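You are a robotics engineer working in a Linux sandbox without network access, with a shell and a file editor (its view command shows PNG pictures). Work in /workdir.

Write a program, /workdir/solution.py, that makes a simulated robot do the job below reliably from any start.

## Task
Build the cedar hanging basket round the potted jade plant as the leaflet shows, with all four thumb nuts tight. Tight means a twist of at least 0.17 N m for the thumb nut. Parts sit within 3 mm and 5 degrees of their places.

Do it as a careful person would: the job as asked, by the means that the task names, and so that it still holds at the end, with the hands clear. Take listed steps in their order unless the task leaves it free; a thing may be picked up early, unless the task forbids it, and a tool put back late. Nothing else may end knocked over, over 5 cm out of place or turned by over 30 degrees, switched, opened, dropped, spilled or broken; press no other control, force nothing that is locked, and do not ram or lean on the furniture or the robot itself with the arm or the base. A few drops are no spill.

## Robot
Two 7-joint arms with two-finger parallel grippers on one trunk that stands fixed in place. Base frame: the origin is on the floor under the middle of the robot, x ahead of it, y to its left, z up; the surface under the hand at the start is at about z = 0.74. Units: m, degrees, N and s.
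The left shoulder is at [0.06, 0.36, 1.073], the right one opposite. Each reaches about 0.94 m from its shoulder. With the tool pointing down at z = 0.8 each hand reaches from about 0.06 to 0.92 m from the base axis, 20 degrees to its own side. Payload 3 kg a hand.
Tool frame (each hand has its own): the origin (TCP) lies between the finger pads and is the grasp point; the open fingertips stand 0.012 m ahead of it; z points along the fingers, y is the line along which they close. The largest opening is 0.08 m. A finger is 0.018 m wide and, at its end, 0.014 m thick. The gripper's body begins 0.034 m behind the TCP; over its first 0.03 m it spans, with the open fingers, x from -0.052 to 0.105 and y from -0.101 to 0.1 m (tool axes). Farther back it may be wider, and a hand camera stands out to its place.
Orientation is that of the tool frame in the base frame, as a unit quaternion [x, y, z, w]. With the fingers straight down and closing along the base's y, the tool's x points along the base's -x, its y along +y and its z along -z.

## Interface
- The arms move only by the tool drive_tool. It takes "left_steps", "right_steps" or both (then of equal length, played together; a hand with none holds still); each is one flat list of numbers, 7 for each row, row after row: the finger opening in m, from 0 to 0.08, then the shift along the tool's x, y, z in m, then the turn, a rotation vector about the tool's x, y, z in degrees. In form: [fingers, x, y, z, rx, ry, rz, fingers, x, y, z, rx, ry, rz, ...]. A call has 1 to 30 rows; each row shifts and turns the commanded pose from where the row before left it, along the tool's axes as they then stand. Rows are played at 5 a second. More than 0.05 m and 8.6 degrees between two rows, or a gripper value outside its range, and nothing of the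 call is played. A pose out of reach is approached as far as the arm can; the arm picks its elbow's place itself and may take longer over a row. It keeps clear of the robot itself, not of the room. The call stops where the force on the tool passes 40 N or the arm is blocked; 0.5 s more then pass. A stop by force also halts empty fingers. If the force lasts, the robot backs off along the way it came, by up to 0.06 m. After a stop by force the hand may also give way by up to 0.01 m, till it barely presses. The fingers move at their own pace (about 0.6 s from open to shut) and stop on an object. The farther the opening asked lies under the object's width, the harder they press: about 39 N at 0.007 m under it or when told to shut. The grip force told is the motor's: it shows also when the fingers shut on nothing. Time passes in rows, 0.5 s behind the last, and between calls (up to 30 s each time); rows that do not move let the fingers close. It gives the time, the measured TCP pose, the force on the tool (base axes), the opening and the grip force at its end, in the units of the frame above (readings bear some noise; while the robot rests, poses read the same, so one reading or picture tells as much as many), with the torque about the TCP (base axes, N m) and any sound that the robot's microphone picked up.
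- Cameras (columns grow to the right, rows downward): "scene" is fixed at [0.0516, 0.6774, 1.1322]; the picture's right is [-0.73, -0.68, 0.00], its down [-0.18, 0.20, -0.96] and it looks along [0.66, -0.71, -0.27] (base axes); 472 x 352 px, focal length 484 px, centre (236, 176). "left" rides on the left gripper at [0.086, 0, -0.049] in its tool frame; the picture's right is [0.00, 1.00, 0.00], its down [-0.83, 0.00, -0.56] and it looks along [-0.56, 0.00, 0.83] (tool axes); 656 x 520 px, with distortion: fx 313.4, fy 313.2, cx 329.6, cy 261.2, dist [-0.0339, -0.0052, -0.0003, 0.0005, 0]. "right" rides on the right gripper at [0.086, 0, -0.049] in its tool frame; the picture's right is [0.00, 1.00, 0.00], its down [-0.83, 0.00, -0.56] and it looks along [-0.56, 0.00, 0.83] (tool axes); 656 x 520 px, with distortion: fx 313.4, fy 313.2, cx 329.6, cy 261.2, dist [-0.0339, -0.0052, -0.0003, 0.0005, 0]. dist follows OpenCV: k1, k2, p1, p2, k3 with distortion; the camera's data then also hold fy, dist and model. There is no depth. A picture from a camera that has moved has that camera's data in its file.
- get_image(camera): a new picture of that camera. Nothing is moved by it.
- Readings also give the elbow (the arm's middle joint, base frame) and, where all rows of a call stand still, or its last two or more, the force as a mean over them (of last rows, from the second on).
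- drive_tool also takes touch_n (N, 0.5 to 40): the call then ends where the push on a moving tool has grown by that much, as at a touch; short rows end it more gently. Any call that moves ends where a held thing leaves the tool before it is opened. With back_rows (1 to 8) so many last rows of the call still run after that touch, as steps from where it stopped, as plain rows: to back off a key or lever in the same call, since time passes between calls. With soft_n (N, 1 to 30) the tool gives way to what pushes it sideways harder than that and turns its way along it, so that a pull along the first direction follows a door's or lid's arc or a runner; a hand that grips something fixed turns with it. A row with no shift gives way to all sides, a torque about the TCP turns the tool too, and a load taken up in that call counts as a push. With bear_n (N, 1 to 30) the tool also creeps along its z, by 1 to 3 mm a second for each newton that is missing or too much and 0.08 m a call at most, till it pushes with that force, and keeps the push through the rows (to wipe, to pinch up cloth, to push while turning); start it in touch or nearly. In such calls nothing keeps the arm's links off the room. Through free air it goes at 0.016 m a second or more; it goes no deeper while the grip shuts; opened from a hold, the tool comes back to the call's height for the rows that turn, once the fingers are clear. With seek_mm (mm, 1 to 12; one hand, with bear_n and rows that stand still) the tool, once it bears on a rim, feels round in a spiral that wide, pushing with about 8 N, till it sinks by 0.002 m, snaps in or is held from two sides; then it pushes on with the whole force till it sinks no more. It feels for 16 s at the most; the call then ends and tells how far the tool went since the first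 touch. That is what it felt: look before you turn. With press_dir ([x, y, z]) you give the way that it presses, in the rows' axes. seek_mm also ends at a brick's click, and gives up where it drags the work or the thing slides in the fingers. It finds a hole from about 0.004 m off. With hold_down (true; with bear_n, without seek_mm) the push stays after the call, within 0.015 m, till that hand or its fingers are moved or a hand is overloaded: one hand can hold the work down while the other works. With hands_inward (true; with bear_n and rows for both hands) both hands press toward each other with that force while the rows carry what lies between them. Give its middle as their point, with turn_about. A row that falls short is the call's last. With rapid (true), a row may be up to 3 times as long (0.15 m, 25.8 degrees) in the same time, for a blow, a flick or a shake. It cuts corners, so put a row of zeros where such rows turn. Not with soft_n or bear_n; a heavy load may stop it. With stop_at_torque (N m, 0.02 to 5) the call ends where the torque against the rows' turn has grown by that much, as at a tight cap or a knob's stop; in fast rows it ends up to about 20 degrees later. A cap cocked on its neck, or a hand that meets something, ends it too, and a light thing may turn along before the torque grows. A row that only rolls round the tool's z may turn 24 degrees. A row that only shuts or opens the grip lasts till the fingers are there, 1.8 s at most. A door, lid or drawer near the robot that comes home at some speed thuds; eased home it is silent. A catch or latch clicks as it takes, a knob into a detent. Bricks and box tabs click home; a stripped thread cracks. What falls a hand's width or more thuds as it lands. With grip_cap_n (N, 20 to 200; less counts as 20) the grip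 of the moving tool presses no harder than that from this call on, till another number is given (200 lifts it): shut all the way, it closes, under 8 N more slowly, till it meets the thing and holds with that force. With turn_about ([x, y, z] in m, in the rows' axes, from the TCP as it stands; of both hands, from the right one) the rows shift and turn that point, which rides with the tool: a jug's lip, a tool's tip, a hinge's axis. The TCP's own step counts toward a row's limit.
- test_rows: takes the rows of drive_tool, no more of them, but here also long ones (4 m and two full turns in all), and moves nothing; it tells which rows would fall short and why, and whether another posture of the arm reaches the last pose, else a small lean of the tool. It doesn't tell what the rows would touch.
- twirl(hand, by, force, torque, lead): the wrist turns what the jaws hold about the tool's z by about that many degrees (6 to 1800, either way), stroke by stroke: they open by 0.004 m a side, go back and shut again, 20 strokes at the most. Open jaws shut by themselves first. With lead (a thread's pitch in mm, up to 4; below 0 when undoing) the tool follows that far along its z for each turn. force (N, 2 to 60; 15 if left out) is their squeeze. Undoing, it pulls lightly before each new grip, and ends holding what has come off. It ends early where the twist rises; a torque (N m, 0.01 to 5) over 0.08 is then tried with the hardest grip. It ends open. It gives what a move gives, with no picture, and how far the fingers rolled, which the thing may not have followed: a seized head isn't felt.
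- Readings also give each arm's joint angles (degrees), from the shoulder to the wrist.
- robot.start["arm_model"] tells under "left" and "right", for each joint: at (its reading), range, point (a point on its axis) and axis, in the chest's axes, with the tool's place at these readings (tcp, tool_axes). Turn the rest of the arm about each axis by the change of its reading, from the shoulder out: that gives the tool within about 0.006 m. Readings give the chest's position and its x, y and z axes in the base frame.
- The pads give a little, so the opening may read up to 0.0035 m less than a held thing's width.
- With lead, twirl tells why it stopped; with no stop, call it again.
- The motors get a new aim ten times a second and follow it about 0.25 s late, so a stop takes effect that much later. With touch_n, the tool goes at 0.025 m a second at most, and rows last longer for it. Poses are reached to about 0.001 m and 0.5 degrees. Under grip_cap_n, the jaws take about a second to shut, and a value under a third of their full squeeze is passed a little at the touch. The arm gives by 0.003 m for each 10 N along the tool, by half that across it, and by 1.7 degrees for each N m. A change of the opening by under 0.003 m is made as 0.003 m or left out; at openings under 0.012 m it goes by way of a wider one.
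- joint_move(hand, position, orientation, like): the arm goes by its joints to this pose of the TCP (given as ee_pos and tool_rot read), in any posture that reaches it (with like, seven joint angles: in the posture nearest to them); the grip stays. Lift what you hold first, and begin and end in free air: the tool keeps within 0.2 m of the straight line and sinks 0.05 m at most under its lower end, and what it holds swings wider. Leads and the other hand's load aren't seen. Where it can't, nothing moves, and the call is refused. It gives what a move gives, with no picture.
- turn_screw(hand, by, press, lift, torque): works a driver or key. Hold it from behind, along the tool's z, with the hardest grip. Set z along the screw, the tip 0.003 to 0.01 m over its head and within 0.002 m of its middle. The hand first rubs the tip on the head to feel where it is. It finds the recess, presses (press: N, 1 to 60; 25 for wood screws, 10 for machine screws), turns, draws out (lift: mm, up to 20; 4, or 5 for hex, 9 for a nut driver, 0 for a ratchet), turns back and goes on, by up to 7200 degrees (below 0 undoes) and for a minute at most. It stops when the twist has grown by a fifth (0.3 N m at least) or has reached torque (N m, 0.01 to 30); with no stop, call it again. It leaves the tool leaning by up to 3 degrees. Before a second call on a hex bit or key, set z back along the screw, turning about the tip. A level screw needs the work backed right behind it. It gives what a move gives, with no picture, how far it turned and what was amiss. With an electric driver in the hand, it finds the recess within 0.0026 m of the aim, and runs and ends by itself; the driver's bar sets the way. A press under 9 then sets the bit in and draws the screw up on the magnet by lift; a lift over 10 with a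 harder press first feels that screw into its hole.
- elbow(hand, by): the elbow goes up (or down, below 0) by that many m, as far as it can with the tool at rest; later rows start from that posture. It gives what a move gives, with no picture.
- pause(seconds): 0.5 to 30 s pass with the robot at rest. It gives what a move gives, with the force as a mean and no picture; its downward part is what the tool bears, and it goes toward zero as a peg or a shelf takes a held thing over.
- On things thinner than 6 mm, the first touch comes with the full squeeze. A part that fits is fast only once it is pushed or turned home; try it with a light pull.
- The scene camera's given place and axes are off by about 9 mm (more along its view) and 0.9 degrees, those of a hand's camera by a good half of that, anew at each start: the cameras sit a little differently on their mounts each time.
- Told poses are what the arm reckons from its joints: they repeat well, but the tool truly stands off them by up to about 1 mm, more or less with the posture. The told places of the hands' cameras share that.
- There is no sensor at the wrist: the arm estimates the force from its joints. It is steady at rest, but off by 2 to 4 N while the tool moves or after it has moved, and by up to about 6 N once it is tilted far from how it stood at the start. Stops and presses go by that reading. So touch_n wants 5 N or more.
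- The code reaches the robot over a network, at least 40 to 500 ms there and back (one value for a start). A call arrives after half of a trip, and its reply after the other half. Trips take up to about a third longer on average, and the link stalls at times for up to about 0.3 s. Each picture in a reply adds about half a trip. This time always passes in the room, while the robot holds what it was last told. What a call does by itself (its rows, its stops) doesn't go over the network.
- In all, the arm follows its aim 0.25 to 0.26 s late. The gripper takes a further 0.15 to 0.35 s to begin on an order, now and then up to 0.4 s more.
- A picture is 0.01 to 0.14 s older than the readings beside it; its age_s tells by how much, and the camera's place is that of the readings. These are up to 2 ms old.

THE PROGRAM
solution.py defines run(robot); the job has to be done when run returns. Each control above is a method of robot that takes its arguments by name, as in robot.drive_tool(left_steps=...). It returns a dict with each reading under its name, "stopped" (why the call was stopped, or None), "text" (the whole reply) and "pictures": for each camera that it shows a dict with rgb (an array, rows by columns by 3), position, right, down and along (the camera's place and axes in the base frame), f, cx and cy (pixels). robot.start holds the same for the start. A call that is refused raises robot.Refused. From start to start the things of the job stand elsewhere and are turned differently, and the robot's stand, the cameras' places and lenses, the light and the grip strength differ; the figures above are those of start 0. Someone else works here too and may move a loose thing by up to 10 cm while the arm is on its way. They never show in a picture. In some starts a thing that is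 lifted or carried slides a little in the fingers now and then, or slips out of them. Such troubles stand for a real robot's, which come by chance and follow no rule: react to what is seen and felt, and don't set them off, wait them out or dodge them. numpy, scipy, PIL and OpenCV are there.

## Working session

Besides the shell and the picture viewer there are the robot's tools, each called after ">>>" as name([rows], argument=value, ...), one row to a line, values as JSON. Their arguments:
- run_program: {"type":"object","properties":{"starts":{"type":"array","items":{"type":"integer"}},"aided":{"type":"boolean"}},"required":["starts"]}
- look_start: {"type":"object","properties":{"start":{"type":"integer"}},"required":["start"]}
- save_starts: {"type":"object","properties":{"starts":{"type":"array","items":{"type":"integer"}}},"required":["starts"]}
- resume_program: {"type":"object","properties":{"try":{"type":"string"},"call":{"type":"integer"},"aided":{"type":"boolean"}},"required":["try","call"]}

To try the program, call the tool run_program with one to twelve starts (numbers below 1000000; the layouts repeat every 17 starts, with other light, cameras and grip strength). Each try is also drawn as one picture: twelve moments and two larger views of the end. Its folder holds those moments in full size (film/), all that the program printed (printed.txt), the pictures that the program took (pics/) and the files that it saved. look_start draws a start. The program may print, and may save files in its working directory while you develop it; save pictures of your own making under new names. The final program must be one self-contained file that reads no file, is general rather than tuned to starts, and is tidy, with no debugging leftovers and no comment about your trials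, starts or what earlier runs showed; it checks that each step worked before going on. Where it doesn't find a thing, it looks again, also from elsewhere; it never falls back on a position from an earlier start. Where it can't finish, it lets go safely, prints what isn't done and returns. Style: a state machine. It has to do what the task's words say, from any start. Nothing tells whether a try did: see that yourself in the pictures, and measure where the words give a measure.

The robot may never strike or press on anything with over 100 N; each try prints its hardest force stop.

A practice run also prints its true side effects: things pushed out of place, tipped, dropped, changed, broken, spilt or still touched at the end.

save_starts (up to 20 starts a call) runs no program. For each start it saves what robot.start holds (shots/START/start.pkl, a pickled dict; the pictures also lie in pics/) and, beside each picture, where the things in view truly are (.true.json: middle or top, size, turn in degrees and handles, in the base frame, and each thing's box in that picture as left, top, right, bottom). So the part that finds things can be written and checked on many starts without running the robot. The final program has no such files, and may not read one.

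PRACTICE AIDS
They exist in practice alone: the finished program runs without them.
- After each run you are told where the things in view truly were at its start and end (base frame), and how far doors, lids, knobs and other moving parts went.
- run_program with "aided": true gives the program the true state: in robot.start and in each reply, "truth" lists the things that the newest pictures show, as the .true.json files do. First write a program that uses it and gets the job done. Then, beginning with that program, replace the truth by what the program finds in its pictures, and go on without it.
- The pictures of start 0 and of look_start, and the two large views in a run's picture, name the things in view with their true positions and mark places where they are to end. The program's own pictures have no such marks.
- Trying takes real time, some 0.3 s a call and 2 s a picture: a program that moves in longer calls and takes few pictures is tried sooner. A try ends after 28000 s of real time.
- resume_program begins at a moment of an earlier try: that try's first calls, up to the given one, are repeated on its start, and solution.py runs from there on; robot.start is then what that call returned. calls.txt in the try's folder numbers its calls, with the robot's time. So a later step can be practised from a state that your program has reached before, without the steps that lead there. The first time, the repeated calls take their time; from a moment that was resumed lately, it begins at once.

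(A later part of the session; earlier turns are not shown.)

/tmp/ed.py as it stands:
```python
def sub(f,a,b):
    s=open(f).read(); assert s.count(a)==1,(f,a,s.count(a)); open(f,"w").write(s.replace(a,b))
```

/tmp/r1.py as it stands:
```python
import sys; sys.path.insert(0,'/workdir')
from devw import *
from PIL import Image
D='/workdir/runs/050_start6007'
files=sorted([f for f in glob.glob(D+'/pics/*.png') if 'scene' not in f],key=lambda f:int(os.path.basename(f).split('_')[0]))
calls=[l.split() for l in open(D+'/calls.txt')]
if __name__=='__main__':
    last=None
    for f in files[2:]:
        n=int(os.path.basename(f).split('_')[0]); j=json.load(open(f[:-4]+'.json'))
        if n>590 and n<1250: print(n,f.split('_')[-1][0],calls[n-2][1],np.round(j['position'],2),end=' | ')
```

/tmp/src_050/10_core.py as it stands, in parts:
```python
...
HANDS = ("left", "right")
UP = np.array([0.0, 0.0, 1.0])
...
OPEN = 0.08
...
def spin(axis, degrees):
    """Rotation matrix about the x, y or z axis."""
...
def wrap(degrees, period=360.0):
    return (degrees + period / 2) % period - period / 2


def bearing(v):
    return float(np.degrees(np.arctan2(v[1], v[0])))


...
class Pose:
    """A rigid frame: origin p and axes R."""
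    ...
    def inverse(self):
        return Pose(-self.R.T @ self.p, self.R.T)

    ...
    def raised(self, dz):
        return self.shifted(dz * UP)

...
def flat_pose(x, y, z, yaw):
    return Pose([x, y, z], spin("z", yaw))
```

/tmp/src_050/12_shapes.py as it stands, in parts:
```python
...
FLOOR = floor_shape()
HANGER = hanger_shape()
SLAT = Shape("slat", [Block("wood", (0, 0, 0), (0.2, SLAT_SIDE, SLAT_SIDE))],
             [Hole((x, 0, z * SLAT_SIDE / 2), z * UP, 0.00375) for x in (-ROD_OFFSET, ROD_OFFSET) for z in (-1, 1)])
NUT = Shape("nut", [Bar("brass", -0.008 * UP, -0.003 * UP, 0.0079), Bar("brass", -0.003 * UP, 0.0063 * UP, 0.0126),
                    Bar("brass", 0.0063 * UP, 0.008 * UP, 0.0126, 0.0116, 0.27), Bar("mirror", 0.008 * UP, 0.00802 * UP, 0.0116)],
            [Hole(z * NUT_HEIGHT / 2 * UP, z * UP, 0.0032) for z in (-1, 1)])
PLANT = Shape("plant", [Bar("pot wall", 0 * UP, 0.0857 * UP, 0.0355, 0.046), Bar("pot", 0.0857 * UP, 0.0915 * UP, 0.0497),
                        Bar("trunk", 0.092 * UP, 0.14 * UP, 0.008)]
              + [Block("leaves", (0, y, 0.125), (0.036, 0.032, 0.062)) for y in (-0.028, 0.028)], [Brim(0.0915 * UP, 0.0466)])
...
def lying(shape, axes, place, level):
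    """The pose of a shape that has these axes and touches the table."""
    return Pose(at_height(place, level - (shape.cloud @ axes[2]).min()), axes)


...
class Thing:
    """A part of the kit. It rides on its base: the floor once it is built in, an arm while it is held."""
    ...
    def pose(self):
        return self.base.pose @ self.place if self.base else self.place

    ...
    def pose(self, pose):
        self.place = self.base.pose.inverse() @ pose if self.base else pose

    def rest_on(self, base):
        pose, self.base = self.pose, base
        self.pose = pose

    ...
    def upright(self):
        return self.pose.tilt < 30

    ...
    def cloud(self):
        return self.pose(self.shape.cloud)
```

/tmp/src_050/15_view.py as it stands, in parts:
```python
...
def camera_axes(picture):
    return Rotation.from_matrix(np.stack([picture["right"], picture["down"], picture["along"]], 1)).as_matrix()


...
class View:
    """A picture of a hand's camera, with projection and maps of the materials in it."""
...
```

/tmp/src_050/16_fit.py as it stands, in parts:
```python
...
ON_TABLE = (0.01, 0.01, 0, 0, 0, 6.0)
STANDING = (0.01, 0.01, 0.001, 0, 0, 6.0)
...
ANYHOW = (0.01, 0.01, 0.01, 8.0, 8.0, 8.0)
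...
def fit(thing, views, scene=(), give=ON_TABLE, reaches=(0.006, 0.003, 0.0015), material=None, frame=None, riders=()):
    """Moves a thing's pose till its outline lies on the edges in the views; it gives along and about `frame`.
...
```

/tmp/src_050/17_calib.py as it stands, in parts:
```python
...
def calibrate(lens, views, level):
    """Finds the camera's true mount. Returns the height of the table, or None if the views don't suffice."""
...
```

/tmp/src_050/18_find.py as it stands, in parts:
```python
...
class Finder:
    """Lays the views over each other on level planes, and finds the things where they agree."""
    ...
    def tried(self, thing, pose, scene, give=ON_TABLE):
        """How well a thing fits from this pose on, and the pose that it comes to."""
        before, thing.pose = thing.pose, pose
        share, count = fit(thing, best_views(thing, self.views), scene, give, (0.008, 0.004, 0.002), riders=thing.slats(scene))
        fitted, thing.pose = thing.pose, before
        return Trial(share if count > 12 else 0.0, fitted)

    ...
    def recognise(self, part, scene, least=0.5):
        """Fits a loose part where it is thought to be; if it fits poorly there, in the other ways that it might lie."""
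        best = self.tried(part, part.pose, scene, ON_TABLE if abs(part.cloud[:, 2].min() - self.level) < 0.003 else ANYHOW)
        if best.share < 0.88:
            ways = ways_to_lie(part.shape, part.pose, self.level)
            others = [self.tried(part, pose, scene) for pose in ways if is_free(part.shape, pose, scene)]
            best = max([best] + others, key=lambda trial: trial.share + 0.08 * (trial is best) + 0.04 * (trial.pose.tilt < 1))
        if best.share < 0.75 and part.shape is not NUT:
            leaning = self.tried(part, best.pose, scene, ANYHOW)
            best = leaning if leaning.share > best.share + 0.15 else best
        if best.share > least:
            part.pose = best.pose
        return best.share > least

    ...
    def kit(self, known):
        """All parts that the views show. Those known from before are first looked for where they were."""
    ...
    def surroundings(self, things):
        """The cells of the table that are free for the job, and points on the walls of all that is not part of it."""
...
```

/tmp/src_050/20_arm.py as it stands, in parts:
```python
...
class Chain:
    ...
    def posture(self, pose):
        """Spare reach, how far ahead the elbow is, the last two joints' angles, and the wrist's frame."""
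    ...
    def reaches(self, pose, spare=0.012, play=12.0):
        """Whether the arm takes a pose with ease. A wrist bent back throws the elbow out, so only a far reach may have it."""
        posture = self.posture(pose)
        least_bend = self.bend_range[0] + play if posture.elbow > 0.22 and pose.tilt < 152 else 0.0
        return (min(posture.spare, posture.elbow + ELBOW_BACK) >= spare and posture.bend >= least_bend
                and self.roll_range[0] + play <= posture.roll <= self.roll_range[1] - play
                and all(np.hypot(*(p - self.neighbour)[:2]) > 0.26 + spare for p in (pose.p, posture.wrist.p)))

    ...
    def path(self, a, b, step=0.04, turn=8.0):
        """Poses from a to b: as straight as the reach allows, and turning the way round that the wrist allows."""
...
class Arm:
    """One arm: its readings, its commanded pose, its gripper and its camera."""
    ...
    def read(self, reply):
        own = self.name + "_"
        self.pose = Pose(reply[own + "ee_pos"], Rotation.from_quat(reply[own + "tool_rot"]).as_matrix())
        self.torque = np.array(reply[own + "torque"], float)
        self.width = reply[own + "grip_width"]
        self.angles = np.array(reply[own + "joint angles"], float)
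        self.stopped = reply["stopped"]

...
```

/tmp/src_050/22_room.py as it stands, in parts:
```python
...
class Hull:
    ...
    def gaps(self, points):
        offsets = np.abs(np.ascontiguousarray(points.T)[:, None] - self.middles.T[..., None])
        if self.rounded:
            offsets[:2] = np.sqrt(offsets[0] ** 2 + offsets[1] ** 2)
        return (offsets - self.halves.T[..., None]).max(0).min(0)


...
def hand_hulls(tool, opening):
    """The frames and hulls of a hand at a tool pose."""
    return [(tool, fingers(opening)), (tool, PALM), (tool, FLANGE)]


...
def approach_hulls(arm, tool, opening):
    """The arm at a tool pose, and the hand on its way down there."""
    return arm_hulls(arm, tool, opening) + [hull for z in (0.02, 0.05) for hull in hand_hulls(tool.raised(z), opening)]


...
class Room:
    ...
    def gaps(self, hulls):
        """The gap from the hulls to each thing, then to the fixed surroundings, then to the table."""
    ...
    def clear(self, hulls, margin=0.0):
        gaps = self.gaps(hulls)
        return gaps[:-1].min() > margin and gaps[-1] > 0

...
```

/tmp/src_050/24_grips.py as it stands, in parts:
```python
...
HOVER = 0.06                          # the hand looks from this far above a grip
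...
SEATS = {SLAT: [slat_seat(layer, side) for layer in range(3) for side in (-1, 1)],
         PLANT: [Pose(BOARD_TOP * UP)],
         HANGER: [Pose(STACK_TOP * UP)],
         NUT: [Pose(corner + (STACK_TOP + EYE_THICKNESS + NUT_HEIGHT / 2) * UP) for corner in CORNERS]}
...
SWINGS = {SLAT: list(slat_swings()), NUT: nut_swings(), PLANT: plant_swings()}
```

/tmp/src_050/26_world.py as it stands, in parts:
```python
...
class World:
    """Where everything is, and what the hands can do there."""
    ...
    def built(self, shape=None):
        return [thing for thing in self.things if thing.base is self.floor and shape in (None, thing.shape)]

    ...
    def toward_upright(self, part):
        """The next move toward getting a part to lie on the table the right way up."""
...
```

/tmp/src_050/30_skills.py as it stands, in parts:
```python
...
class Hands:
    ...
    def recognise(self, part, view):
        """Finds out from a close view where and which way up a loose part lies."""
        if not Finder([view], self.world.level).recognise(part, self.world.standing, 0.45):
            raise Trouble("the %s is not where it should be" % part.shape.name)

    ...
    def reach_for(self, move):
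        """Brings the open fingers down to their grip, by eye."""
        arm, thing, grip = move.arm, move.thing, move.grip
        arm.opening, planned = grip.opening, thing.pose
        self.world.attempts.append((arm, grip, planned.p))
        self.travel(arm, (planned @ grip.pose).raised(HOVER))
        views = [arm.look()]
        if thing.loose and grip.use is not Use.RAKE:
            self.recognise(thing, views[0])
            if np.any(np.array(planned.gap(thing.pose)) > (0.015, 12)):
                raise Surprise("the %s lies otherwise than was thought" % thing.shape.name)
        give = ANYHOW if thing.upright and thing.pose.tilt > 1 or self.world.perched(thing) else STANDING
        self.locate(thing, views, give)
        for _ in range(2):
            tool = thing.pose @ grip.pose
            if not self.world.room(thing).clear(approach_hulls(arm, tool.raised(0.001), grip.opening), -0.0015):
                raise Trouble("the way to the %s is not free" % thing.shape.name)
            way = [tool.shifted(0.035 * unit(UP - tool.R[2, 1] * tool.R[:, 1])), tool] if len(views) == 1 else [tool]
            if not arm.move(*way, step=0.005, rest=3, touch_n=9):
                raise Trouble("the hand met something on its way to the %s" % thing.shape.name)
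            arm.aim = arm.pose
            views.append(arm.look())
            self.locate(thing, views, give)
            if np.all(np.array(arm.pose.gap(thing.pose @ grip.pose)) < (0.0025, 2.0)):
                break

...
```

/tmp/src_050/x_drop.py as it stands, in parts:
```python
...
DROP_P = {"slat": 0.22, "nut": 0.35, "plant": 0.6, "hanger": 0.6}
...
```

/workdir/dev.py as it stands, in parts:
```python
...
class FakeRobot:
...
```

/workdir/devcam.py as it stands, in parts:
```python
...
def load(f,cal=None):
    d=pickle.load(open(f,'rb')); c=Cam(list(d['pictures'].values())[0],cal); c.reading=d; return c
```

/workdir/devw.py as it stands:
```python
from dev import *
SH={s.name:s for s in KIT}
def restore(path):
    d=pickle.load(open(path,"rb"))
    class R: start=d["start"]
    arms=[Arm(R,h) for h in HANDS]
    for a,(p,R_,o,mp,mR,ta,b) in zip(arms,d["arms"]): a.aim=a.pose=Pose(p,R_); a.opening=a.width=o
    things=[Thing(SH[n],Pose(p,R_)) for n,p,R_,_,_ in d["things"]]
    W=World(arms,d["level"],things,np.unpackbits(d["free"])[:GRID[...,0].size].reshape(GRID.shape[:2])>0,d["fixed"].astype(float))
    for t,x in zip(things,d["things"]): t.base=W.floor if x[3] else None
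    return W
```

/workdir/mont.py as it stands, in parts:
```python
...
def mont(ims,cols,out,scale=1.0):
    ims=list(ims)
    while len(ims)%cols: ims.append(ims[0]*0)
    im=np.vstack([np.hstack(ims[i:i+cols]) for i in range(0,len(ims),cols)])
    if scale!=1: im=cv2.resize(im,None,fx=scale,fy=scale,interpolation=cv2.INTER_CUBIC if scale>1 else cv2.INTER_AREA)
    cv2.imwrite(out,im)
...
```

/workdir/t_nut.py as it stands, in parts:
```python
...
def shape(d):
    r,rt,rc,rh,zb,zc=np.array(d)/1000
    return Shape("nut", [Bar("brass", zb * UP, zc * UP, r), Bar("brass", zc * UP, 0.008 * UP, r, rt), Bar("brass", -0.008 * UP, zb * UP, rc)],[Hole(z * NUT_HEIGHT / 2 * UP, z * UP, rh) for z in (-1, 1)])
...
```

```bash
cd /workdir; cat > /tmp/r2.py <<'E'
exec(open('/tmp/r1.py').read().split("if __name__")[0])
R=FakeRobot(6007); arms=[Arm(R,h) for h in HANDS]; A={a.name:a for a in arms}; told={a.name:a.lens.mount for a in arms}
byn={int(os.path.basename(f).split('_')[0]):f for f in files[2:]}
def view(n,opening=OPEN):
    f=byn[n]; h=f.split('_')[-1][:-4]; j=json.load(open(f[:-4]+'.json')); j['rgb']=np.array(Image.open(f).convert('RGB'))
    tool=Pose(j['position'],camera_axes(j))@told[h].inverse()
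    v=View(j,tool,opening,A[h].lens); v.number=n; v.hand=h; return v
ns=sorted(byn)
if __name__=='__main__':
    first=[view(n) for n in ns[:18]]
    lv=[calibrate(a.lens,[v for v in first if v.hand==a.name],0.74) for a in arms]; print(lv)
    F=Finder(first,float(np.mean(lv))); things=F.kit([]); free,fixed=F.surroundings(things)
    pickle.dump(dict(level=F.level,free=free,fixed=fixed,lens={a.name:(a.lens.mount.p,a.lens.mount.R,a.lens.balance) for a in arms}),open('/tmp/r2.pkl','wb'))
    for t in things: print(t.shape.name,t.pose.p,round(t.pose.yaw))
    print([ (n,byn[n].split('_')[-1][0],np.round(json.load(open(byn[n][:-4]+'.json'))['position'],2).tolist()) for n in ns if n>1240 and json.load(open(byn[n][:-4]+'.json'))['position'][2]<1.05])
    mont([upright(view(n)) for n in (661,860,981,1212,1219,1221,1224,1231,1236,1244)],4,'/workdir/v/m.png',0.55)
else:
    S=pickle.load(open('/tmp/r2.pkl','rb'))
    for a in arms: p,R_,b=S['lens'][a.name]; a.lens.mount=Pose(p,R_); a.lens.balance=b
E
python3 /tmp/r2.py
```

```text
[0.7412084086439487, 0.739869140695269]
floor [ 0.731  -0.1355  0.7405] -90
plant [ 0.4605 -0.3533  0.7405] 1
hanger [ 0.7808 -0.4795  0.7405] 66
slat [0.438  0.1284 0.7505] 143
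slat [0.5874 0.1283 0.7505] 95
slat [ 0.5456 -0.1532  0.7505] 83
slat [0.7046 0.2177 0.7505] 87
slat [0.769  0.0854 0.7505] 99
slat [0.8361 0.1623 0.7505] 94
nut [ 0.7593 -0.271   0.7485] 0
nut [ 0.6637 -0.2862  0.7485] 0
nut [0.6465 0.2232 0.7485] 0
nut [ 0.8292 -0.3123  0.7485] 0
[(1244, 'l', [0.69, -0.08, 0.91]), (1301, 'l', [0.69, -0.08, 0.91]), (1945, 'l', [0.69, -0.08, 0.91])]
```

View /workdir/v/m.png

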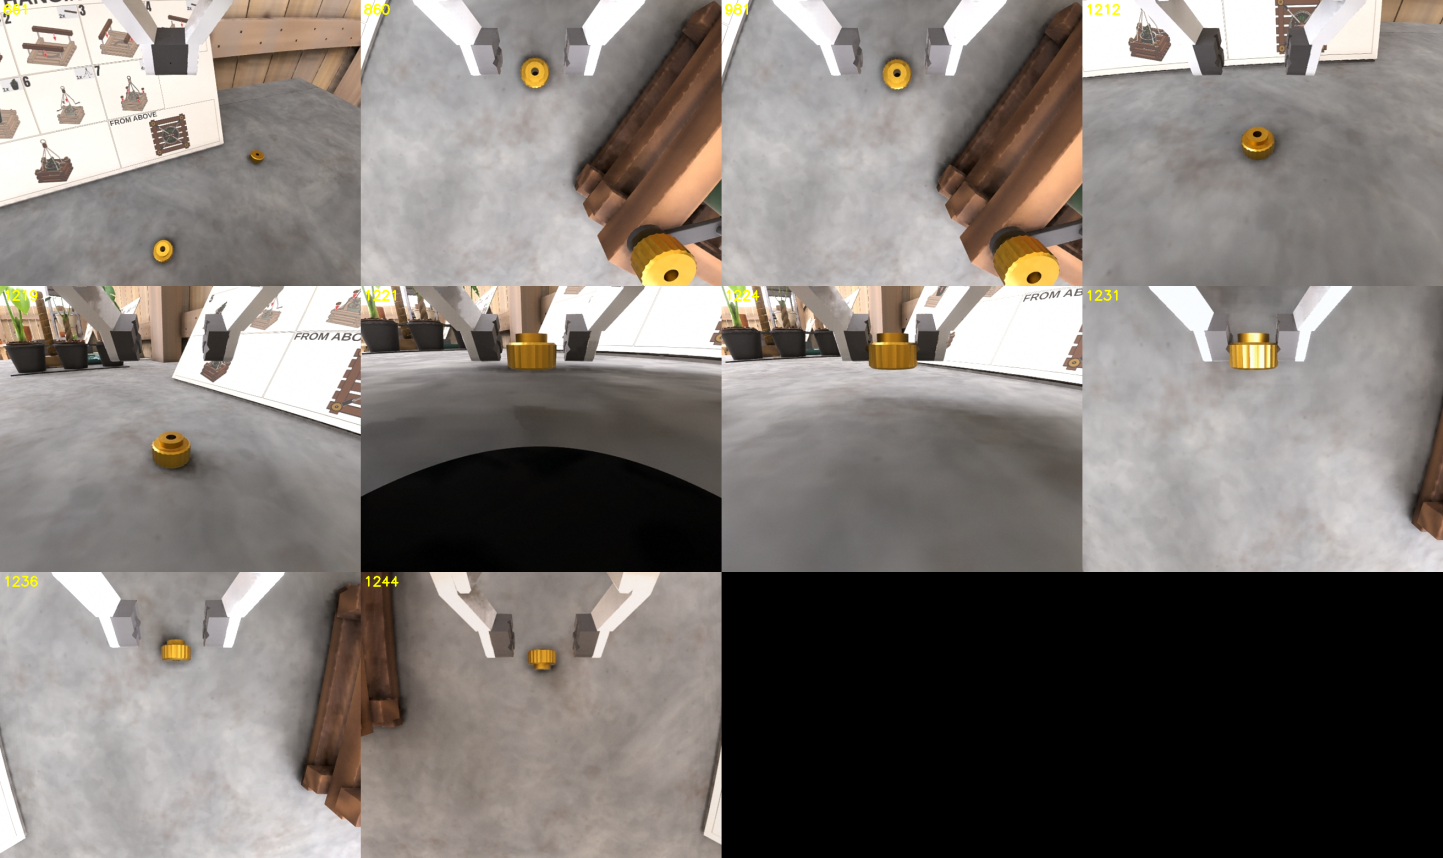

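```bash
cd /workdir; cat > /tmp/r3.py <<'E'
__name__='x'
exec(open('/tmp/r2.py').read())
def build(fl, nuts=(0,1,3)):
    floor=Thing(FLOOR,fl); things=[floor]
    for shape in (SLAT,PLANT,HANGER):
        for s in SEATS[shape]:
            t=Thing(shape,fl@s); t.rest_on(floor); things.append(t)
    for s in SEATS[NUT]:
        p=fl@s
        if not (p.p[0]<fl.p[0] and p.p[1]<fl.p[1]):
            t=Thing(NUT,p); t.rest_on(floor); things.append(t)
    return things
lev=S['level']
def world(things):
    for a in arms: a.aim=a.pose=a.parking
    W=World(arms,lev,things,S['free'],S['fixed']); W.tight=W.built(NUT); return W
def table(W,nut):
    room=W.room(nut)
    for swing in SWINGS[NUT]:
        tool=nut.pose@swing.grip.pose
        if swing.before[2]@nut.pose.R[2]>0.95:
            out=[]
            for arm in arms:
                P=arm.chain.posture(tool); g=room.gaps(approach_hulls(arm,tool,swing.grip.opening))
                out.append('%s %d%d sp %.2f bend %4.0f roll %4.0f gaps %4.1f %4.1f %4.1f'%(arm.name[0],arm.chain.reaches(tool),arm.chain.reaches(tool.raised(HOVER)),P.spare,P.bend,P.roll,1000*g[:-2].min(),1000*g[-2],1000*g[-1]))
            print('helps',int(swing.helps),'tilt0 %.0f'%Pose(UP,swing.before).tilt,'->%4.0f'%Pose(UP,swing.after).tilt,'tool yaw %4.0f tilt %3.0f'%(wrap(tool.yaw+180),180-tool.tilt),'z %.1f'%(1000*(tool.p[2]-lev)),' | '.join(out))
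E
cat > /tmp/r4.py <<'E'
exec(open('/tmp/r3.py').read())
sv=[n for n in ns if 1245<n<1300]; print(sv)
views=[view(n) for n in sv]
things=build(flat_pose(0.451,-0.018,lev,-94))
nut=Thing(NUT,lying(NUT,spin('z',0)@spin('y',90),np.array([0.688,-0.063,0]),lev)); things.append(nut)
F=Finder(views,lev); things=F.kit(things); nut=next(t for t in things if t.shape is NUT and t.loose); print('survey',nut.pose.p,nut.pose.tilt,bearing(nut.pose.R[:,2]))
W=world(things); table(W,nut)
print('leaflet x',S['fixed'][(np.abs(S['fixed'][:,1]+0.06)<0.1)&(S['fixed'][:,2]<lev+0.01)][:,0].min())
for n,o in ((1236,.035),(1244,.035),(1301,.035),(1945,.035)):
    v=view(n,o); Finder([v],lev).recognise(nut,W.standing,0.45); a=nut.pose
    r=fit(nut,[v],W.standing,STANDING,(0.008,0.004,0.002)); fit(nut,[v],W.standing,STANDING,(0.003,0.0015))
    print(n,a.p,'->',nut.pose.p,r,nut.pose.tilt,bearing(nut.pose.R[:,2]),'tool',v.tool.p,wrap(v.tool.yaw+180),180-v.tool.tilt)
table(W,nut)
E
python3 /tmp/r4.py
```

```text
[1248, 1254, 1257, 1259, 1261, 1263, 1266, 1268, 1274, 1276, 1278, 1280, 1282, 1284, 1286, 1290, 1292, 1295]
survey [ 0.6885 -0.0638  0.7531] 90.0 91.46208834031188
helps 1 tilt0 90 ->  15 tool yaw   91 tilt  45 z 16.8 l 11 sp 0.08 bend   11 roll   61 gaps 21.8 30.0  0.5 | r 11 sp 0.01 bend   86 roll  -44 gaps -53.6 30.0  0.5
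helps 1 tilt0 90 ->  15 tool yaw  -89 tilt  30 z 16.8 l 11 sp 0.08 bend   23 roll  -95 gaps 11.5 30.0  0.5 | r 00 sp 0.05 bend   66 roll  135 gaps -35.3 30.0  0.5
helps 0 tilt0 90 ->  90 tool yaw   91 tilt   0 z 16.8 l 00 sp 0.04 bend   50 roll  125 gaps -26.0 30.0  3.8 | r 11 sp 0.10 bend   40 roll  -66 gaps -10.8 30.0  3.8
helps 0 tilt0 90 ->  90 tool yaw  -89 tilt   0 z 16.8 l 11 sp 0.04 bend   50 roll  -55 gaps -26.0 30.0  3.8 | r 00 sp 0.10 bend   40 roll  114 gaps -10.8 30.0  3.8
helps 0 tilt0 90 ->  90 tool yaw   91 tilt  20 z 16.8 l 11 sp 0.07 bend   31 roll  101 gaps -15.8 30.0  1.2 | r 11 sp 0.07 bend   56 roll  -49 gaps -18.5 30.0  1.2
helps 0 tilt0 90 ->  90 tool yaw  -89 tilt  20 z 16.8 l 00 sp 0.00 bend   80 roll  -47 gaps -56.0 30.0  1.2 | r 11 sp 0.12 bend   28 roll   85 gaps 24.2 30.0  1.2
helps 0 tilt0 90 ->  90 tool yaw   91 tilt  30 z 16.8 l 00 sp -0.02 bend   90 roll  135 gaps -48.1 30.0  0.5 | r 11 sp 0.11 bend   23 roll -111 gaps 30.0 30.0  0.5
helps 0 tilt0 90 ->  90 tool yaw  -89 tilt  30 z 16.8 l 11 sp 0.08 bend   23 roll  -95 gaps 11.5 30.0  0.5 | r 00 sp 0.05 bend   66 roll  135 gaps -35.3 30.0  0.5
helps 0 tilt0 90 ->  90 tool yaw   91 tilt  45 z 16.8 l 11 sp 0.08 bend   11 roll   61 gaps 21.8 30.0  0.5 | r 11 sp 0.01 bend   86 roll  -44 gaps -53.6 30.0  0.5
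helps 0 tilt0 90 ->  90 tool yaw  -89 tilt  45 z 16.8 l 00 sp -0.06 bend   77 roll  -43 gaps -52.9 30.0  0.5 | r 11 sp 0.11 bend   17 roll   51 gaps 30.0 30.0  0.5
leaflet x 0.8872500000000005
1236 [ 0.688  -0.0641  0.7531] -> [ 0.6879 -0.0641  0.7529] (np.float64(0.9661016949152542), 59) 90.0 88.70950120325773 tool [ 0.69   -0.0686  0.8178] -90.17454478115252 44.735085813548324
1244 [ 0.6857 -0.0629  0.7529] -> [ 0.6857 -0.0626  0.7509] (np.float64(1.0), 58) 90.0 89.64688237392768 tool [ 0.6869 -0.0558  0.8151] 88.45915001228286 45.30972723303779
1301 [ 0.6857 -0.0625  0.7509] -> [ 0.6858 -0.0623  0.7499] (np.float64(1.0), 58) 90.0 89.47144384488354 tool [ 0.6881 -0.0561  0.8148] 89.7429300478459 45.122217051255774
1945 [ 0.6857 -0.0625  0.7498] -> [ 0.6857 -0.0625  0.7498] (np.float64(0.9830508474576272), 59) 87.33577210763785 89.14905791038326 tool [ 0.686  -0.0569  0.8146] 88.32779675353271 44.97729232947816
helps 1 tilt0 90 ->  15 tool yaw   89 tilt  42 z 13.8 l 11 sp 0.08 bend   15 roll   64 gaps 16.4 30.0 -2.5 | r 11 sp 0.02 bend   85 roll  -43 gaps -51.1 30.0 -2.5
helps 1 tilt0 90 ->  15 tool yaw  -91 tilt  27 z 13.8 l 11 sp 0.08 bend   26 roll  -93 gaps  3.7 30.0 -2.3 | r 00 sp 0.05 bend   65 roll -225 gaps -31.0 30.0 -2.3
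helps 0 tilt0 90 ->  90 tool yaw   89 tilt   3 z 13.8 l 00 sp 0.04 bend   52 roll  125 gaps -29.8 30.0  0.4 | r 11 sp 0.10 bend   38 roll  -66 gaps -10.0 30.0  0.4
helps 0 tilt0 90 ->  90 tool yaw  -91 tilt   3 z 13.8 l 11 sp 0.04 bend   52 roll  -55 gaps -29.8 30.0  0.4 | r 00 sp 0.10 bend   38 roll  114 gaps -10.0 30.0  0.4
helps 0 tilt0 90 ->  90 tool yaw   89 tilt  17 z 13.8 l 11 sp 0.07 bend   34 roll  103 gaps -17.9 30.0 -1.6 | r 11 sp 0.07 bend   54 roll  -49 gaps -18.3 30.0 -1.6
helps 0 tilt0 90 ->  90 tool yaw  -91 tilt  23 z 13.8 l 00 sp -0.00 bend   84 roll  -49 gaps -59.9 30.0 -2.0 | r 11 sp 0.12 bend   25 roll   82 gaps 30.0 30.0 -2.0
helps 0 tilt0 90 ->  90 tool yaw   89 tilt  33 z 13.8 l 00 sp -0.02 bend   89 roll  134 gaps -50.6 30.0 -3.8 | r 11 sp 0.12 bend   19 roll -114 gaps 30.0 30.0 -3.8
helps 0 tilt0 90 ->  90 tool yaw  -91 tilt  27 z 13.8 l 11 sp 0.08 bend   26 roll  -93 gaps  3.7 30.0 -2.3 | r 00 sp 0.05 bend   65 roll -225 gaps -31.0 30.0 -2.3
helps 0 tilt0 90 ->  90 tool yaw   89 tilt  42 z 13.8 l 11 sp 0.08 bend   15 roll   64 gaps 16.4 30.0 -2.5 | r 11 sp 0.02 bend   85 roll  -43 gaps -51.1 30.0 -2.5
helps 0 tilt0 90 ->  90 tool yaw  -91 tilt  48 z 13.8 l 00 sp -0.06 bend   75 roll  -44 gaps -54.8 30.0 -2.3 | r 11 sp 0.11 bend   12 roll   47 gaps 30.0 30.0 -2.3
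```

```bash
cd /workdir; python3 - <<'E'
import sys; sys.path.insert(0,'/tmp')
from ed import sub
sub('src/18_find.py','''        best = self.tried(part, part.pose, scene, ON_TABLE if abs(part.cloud[:, 2].min() - self.level) < 0.003 else ANYHOW)
''','''        above = part.cloud[:, 2].min() - self.level
        pose, give = (part.pose.raised(-above), ON_TABLE) if above < 0.003 else (part.pose, ANYHOW)
        best = self.tried(part, pose, scene, give)
''')
sub('src/30_skills.py','''            tool = thing.pose @ grip.pose
            if not self.world.room(thing).clear(approach_hulls(arm, tool.raised(0.001), grip.opening), -0.0015):
''','''            room, tool = self.world.room(thing), thing.pose @ grip.pose
            tool = tool.raised(max(-0.0005 - room.gaps(hand_hulls(tool, grip.opening))[-1], 0))       # not into the table
            if not room.clear(approach_hulls(arm, tool.raised(0.001), grip.opening), -0.0015):
''')
E
cat src/x_drop.py; cat src/x_drop2.py; grep -n "TROUBLE" runs/048_start5013/log.txt | cut -c1-200; n=$(grep -n "nut does not sit" runs/048_start5013/log.txt | cut -d: -f1); sed -n "$((n-26)),$((n))p" runs/048_start5013/log.txt | cut -c1-170;  n=$(grep -n "slat does not sit" runs/048_start5013/log.txt | cut -d: -f1); sed -n "$((n-9)),$((n))p" runs/048_start5013/log.txt | cut -c1-170
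```

```text
# development only: forces drops, skips the tightening
_RNG = []; _DUE = [None]
DROP_P = {"slat": 0.22, "nut": 0.35, "plant": 0.6, "hanger": 0.6}
_take = Hands.take
def _take2(self, move):
    if not _RNG: _RNG.append(np.random.default_rng(int(1e4 * abs(self.world.things[3].pose.p[0])) + _CALLS[0]))
    _DUE[0] = None; _take(self, move)
    if _RNG[0].random() < DROP_P[move.thing.shape.name]:
        _DUE[0] = _CLOCK[0] + _RNG[0].uniform(0.3, 8.0)
Hands.take = _take2
_getattr = _Counted.__getattr__
def _getattr2(self, name):
    call = _getattr(self, name)
    if name != "drive_tool": return call
    def drive(**k):
        key = next(x for x in k if x.endswith("_steps")); arm = next(a for a in _JOB[0].arms if key.startswith(a.name))
        rows = np.array(k[key]).reshape(-1, 7)
        if not (_DUE[0] and arm.load): return call(**k)
        i = max(0, int((_DUE[0] - _CLOCK[0]) / 0.2))
        if i >= len(rows) or rows[:, 0].max() > 0: return call(**k)
        _DUE[0] = None; rows = rows[:i + 3]; rows[i:, 0] = arm.width + 0.006
        call(**{key: [float(v) for v in rows.ravel()]})
        r = dict(call(**{key: [0.0] * 14})); r["stopped"] = "FORCED drop"
        return r
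    return drive
_Counted.__getattr__ = _getattr2
Hands.tighten = lambda self, nut: self.world.tight.append(nut)
MOST_SEARCHES = 2
MOST_TROUBLES = 14

DROP_P.update({"slat": 0.0, "nut": 0.0, "plant": 0.0, "hanger": 0.0})
_build_in = Hands.build_in
_ONCE = set()
def _build_in2(self, move):
    name = move.thing.shape.name
    if move.thing.shape.tall and name not in _ONCE: DROP_P[name] = 1.0; _ONCE.add(name)
    try: return _build_in(self, move)
    finally: DROP_P[name] = 0.0
Hands.build_in = _build_in2
Job.nuts = lambda self: State.STOP
102:  133.7 TROUBLE the plant is not where it should be | site:2539 perform:2199 take:2155 reach_for:2130 recognise:2097
226:  294.3 TROUBLE the right hand was stopped: stopped in row 7 (right hand): the held thing left the tool; the commanded pose is now the measured one | site:2539 perform:2200 set_down:2178 travel:20
374:  495.3 TROUBLE the left hand was stopped: stopped in row 7 (left hand): the held thing left the tool; the commanded pose is now the measured one | slats:2551 build:2547 build_in:2290 take:2161 go
494:  633.1 TROUBLE the slat does not sit in its seat | slats:2551 build:2547 build_in:2302
633:  804.7 TROUBLE the left hand was stopped: stopped in row 6 (left hand): the held thing left the tool; the commanded pose is now the measured one | slats:2551 build:2547 build_in:2290 take:2161 go
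1120: 1232.7 TROUBLE the left hand was stopped: stopped in row 8 (left hand): the held thing left the tool; the commanded pose is now the measured one | slats:2551 build:2547 build_in:2290 take:2161 g
1289: 1426.1 TROUBLE the left hand was stopped: stopped in row 7 (left hand): the held thing left the tool; the commanded pose is now the measured one | slats:2551 build:2547 perform:2200 set_down:217
1632: 1755.5 TROUBLE the nut does not sit on its rod | nuts:2566 start_nut:2356
 1744.3   look 278 right
 1744.3       fit nut held 0.96/25 by [ 0.1 -0.1 -0. ] [-0.5 -0.3  0. ] 
 1744.3       fit nut held 0.83/24 by [ 1.2 -1.8  8.4] [0.6 0.5 0. ] 
 1744.3       fit nut held 0.16/58 by [-0.3  0.5 -2.8] [-0.4 -0.3 -0. ] 
 1744.3       fit floor [278] 0.61/241 by [-0.1 -0.5 -0.6] [0.  0.  0.2] 
 1744.3       fit floor [276, 278] 0.68/128 by [ 0.2 -0.1  0.7] [ 0.   0.  -0.1] 
 1747.1     . 854 r [ 0.6163 -0.2316  0.8685] yaw 124.9 tilt 26.4 F [-1.4 -0.2 -0.3] Tz -0.13 w 0.0242 g32 q [   8   27   -1  112   28   58 -137] el 0.00   
 1747.1   look 279 right
 1747.1       fit nut held 0.96/25 by [-0.   0.1  0.1] [0.4 0.3 0. ] 
 1747.1       fit nut held 0.83/24 by [ 0.9 -1.6  8.5] [1.3 1.  0. ] 
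 1747.1       fit nut held 0.18/55 by [-0.3  0.5 -2.7] [-0.2 -0.2 -0. ] 
 1747.1       fit floor [279] 0.60/242 by [-0.3 -0.3 -0.6] [0.  0.  0.1] 
 1747.1       fit floor [276, 279] 0.66/132 by [ 0.4 -0.3  0.7] [ 0.   0.  -0.1] 
 1747.1   -> line_up [ 0.08 -0.33  0.  ]
 1750.7     . 856 r [ 0.6165 -0.2322  0.8579] yaw 124.9 tilt 26.4 F [-1.6 -1.6  0.6] Tz -0.05 w 0.0242 g32 q [   8   28    0  112   28   56 -137] el 0.00   
 1750.7   look 280 right
 1750.7       fit nut held 0.92/25 by [-0.  -0.1  0.1] [0.1 0.1 0. ] 
 1750.7       fit nut held 0.92/24 by [ 1.1 -1.7  8.5] [0.9 0.6 0. ] 
 1750.7       fit nut held 0.00/41 by [-2.5  4.8 -4. ] [ 7.6  4.6 -0.3] 
 1753.6     . 858 r [ 0.6165 -0.2319  0.8772] yaw 124.9 tilt 26.4 F [-0.7 -0.7 -0.6] Tz -0.22 w 0.0352 g0 q [   7   26    0  112   28   58 -136] el 0.00   
 1755.5     . 859 r [ 0.6164 -0.2321  0.9176] yaw 124.9 tilt 26.4 F [-0.4  0.2  0.6] Tz -0.07 w 0.0352 g0 q [   7   22   -1  112   26   62 -134] el 0.00   
 1755.5   look 281 right
 1755.5       fit floor [281] 0.65/241 by [-0.  -0.4 -0.5] [0. 0. 0.] 
 1755.5       fit floor [281] 0.53/150 by [ 0.1 -0.1 -0.1] [0. 0. 0.] 
 1755.5       fit nut [281] 0.94/83 by [ 1.5 -2.3  2.2] [2.4 1.1 0. ] 
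 1755.5       fit nut [281] 0.94/83 by [ 0.2 -0.3  0.3] [ 0.8  0.3 -0. ] 
 1755.5 TROUBLE the nut does not sit on its rod | nuts:2566 start_nut:2356
  627.3     . 312 r [ 0.471  -0.1286  0.7923] yaw 80.1 tilt 15.1 F [ 0.3 -0.3  0.1] Tz 0.01 w 0.0194 g32 q [ 49  24 -17 135  -9  33 -39] el 0.04   
  629.2     . 313 r [ 0.4711 -0.1282  0.7884] yaw 80.0 tilt 14.9 F [-0.1 -1.3  2.7] Tz 0.18 w 0.0194 g32 q [ 49  24 -16 135  -8  32 -39] el 0.04   
  631.3     . 314 r [ 0.4709 -0.1284  0.8064] yaw 80.0 tilt 14.7 F [ 0.2 -0.2  0.2] Tz 0.00 w 0.0324 g0 q [ 49  21 -17 135  -9  34 -39] el 0.03   
  633.1     . 315 r [ 0.471  -0.1285  0.8472] yaw 80.0 tilt 14.7 F [2.7 0.2 0.6] Tz -0.09 w 0.0324 g0 q [ 50  15 -17 136 -10  40 -39] el 0.02   
  633.1   look 105 right
  633.1       fit floor [105] 0.85/300 by [0.2 0.1 0.2] [ 0.   0.  -0.1] 
  633.1       fit floor [105] 0.85/300 by [ 0.  0. -0.] [0. 0. 0.] 
  633.1       fit slat [105] 0.92/61 by [0.1 0.4 2.3] [-2.1  0.1 -0.1] 
  633.1       fit slat [105] 0.92/61 by [0.  0.1 0.8] [-0.7 -0.1 -0. ] 
  633.1 TROUBLE the slat does not sit in its seat | slats:2551 build:2547 build_in:2302
```

```bash
cd /workdir; cat > /tmp/r5.py <<'E'
exec(open('/tmp/r3.py').read())
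things=build(flat_pose(0.451,-0.018,lev,-94))
nut=Thing(NUT,lying(NUT,spin('z',90)@spin('y',90),np.array([0.688,-0.063,0]),lev).raised(-0.003)); things.append(nut)
things=Finder([view(n) for n in ns if 1301<n<1360][:18],lev).kit(things); nut=next(t for t in things if t.shape is NUT and t.loose); print('survey',nut.pose.p,nut.pose.tilt,bearing(nut.pose.R[:,2]))
W=world(things); m=W.toward_upright(nut); print(m.arm.name,m.grip.use,m.goal.p,m.goal.tilt)
for n in (1244,1301,1945):
    v=view(n,.035); Finder([v],lev).recognise(nut,W.standing,0.45)
    fit(nut,[v],W.standing,STANDING,(0.008,0.004,0.002)); fit(nut,[v],W.standing,STANDING,(0.003,0.0015))
    room,tool=W.room(nut),nut.pose@m.grip.pose; z=tool.p[2]
    tool=tool.raised(max(-0.0005-room.gaps(hand_hulls(tool,m.grip.opening))[-1],0))
    print(n,nut.pose.p,nut.pose.tilt,'raised %.1f'%(1000*(tool.p[2]-z)),room.clear(approach_hulls(m.arm,tool.raised(0.001),m.grip.opening),-0.0015))
E
python3 /tmp/r5.py; python3 t_find.py 014 2>&1 | tail -20 | cut -c1-200
cat > src/x_drop3.py <<'E'

DROP_P.update({"slat": 0.0, "nut": 0.42, "plant": 0.0, "hanger": 0.0})
MOST_TROUBLES = 16
E
./mk.sh src/x_drop.py src/x_drop3.py
```

```text
survey [ 0.688  -0.064   0.7531] 90.0 89.2710592020148
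left Use.CARRY [ 0.69   -0.06    0.7523] 15.000000000000018
1244 [ 0.6857 -0.0626  0.751 ] 90.0 raised 1.0 True
1301 [ 0.6857 -0.0625  0.7513] 90.0 raised 0.8 True
1945 [ 0.6857 -0.0627  0.7512] 90.0 raised 0.9 True
[] 51 start35 0.7395 floor 1/1 0.6 0.2 | slat 6/6 0.7 0.5 | plant 1/1 0.9 1.6 | hanger 1/1 1.2 0.0 | nut 4/4 1.0 0.0 6s
[] 51 start36 0.7406 floor 1/1 1.4 0.1 | slat 6/6 0.7 0.5 | plant 1/1 0.7 2.0 | hanger 1/1 1.6 0.4 | nut 4/4 1.6 0.0 7s
[] 111 start37 0.7399 floor 1/1 1.0 0.2 | slat 6/6 0.8 0.5 | plant 1/1 0.4 2.8 | hanger 1/1 0.7 0.5 | nut 4/4 1.1 0.0 9s
[] 25 start38 0.7399 floor 1/1 0.6 0.2 | slat 6/6 1.2 0.5 | plant 1/1 1.2 1.1 | hanger 1/1 1.0 0.1 | nut 4/4 1.0 0.0 6s
[] 103 start39 0.7391 floor 1/1 0.6 0.4 | slat 6/6 1.3 0.6 | plant 1/1 1.2 2.3 | hanger 1/1 0.1 0.1 | nut 4/4 0.6 0.0 9s
[] 25 start40 0.7403 floor 1/1 0.7 0.3 | slat 6/6 1.3 0.5 | plant 1/1 0.6 1.2 | hanger 1/1 0.3 0.0 | nut 4/4 0.7 0.0 6s
[] 137 start41 0.7403 floor 1/1 0.9 0.1 | slat 6/6 0.9 0.5 | plant 1/1 0.5 0.0 | hanger 1/1 1.6 0.5 | nut 4/4 1.6 0.0 10s
[] 51 start42 0.7403 floor 1/1 0.3 0.3 | slat 6/6 0.9 0.4 | plant 1/1 0.6 2.6 | hanger 1/1 0.3 0.1 | nut 4/4 1.1 0.0 7s
[] 81 start49 0.7390 floor 1/1 0.6 0.0 | slat 6/6 0.7 0.3 | plant 1/1 0.7 3.7 | hanger 1/1 1.1 0.1 | nut 4/4 1.7 0.0 8s
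```

```bash
cd /workdir; ls runs | tail -5; ls src; cat mk.sh; diff -r /tmp/src_050 src | head -120
```

```text
050_start6009
050_start6010
050_start6011
050_start6012
050_start6013
10_core.py
12_shapes.py
15_view.py
16_fit.py
17_calib.py
18_find.py
20_arm.py
22_room.py
24_grips.py
26_world.py
30_skills.py
40_job.py
x_arm0.py
x_drop.py
x_drop2.py
x_drop3.py
x_e1.py
x_e2.py
x_e3.py
x_e4.py
x_e5.py
x_e6.py
x_e7.py
x_e8.py
x_exp.py
x_log.py
x_opt.py
x_util.py
#!/bin/bash
# usage: mk.sh [extra files]   dev build with logging
cd /workdir; cat src/[0-9]*.py src/x_log.py "$@" > solution.py; python3 -m py_compile solution.py
diff -r /tmp/src_050/18_find.py src/18_find.py
145c145,147
<         best = self.tried(part, part.pose, scene, ON_TABLE if abs(part.cloud[:, 2].min() - self.level) < 0.003 else ANYHOW)
---
>         above = part.cloud[:, 2].min() - self.level
>         pose, give = (part.pose.raised(-above), ON_TABLE) if above < 0.003 else (part.pose, ANYHOW)
>         best = self.tried(part, pose, scene, give)
diff -r /tmp/src_050/30_skills.py src/30_skills.py
94,95c94,96
<             tool = thing.pose @ grip.pose
<             if not self.world.room(thing).clear(approach_hulls(arm, tool.raised(0.001), grip.opening), -0.0015):
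---
>             room, tool = self.world.room(thing), thing.pose @ grip.pose
>             tool = tool.raised(max(-0.0005 - room.gaps(hand_hulls(tool, grip.opening))[-1], 0))       # not into the table
>             if not room.clear(approach_hulls(arm, tool.raised(0.001), grip.opening), -0.0015):
Only in src: x_drop3.py
```

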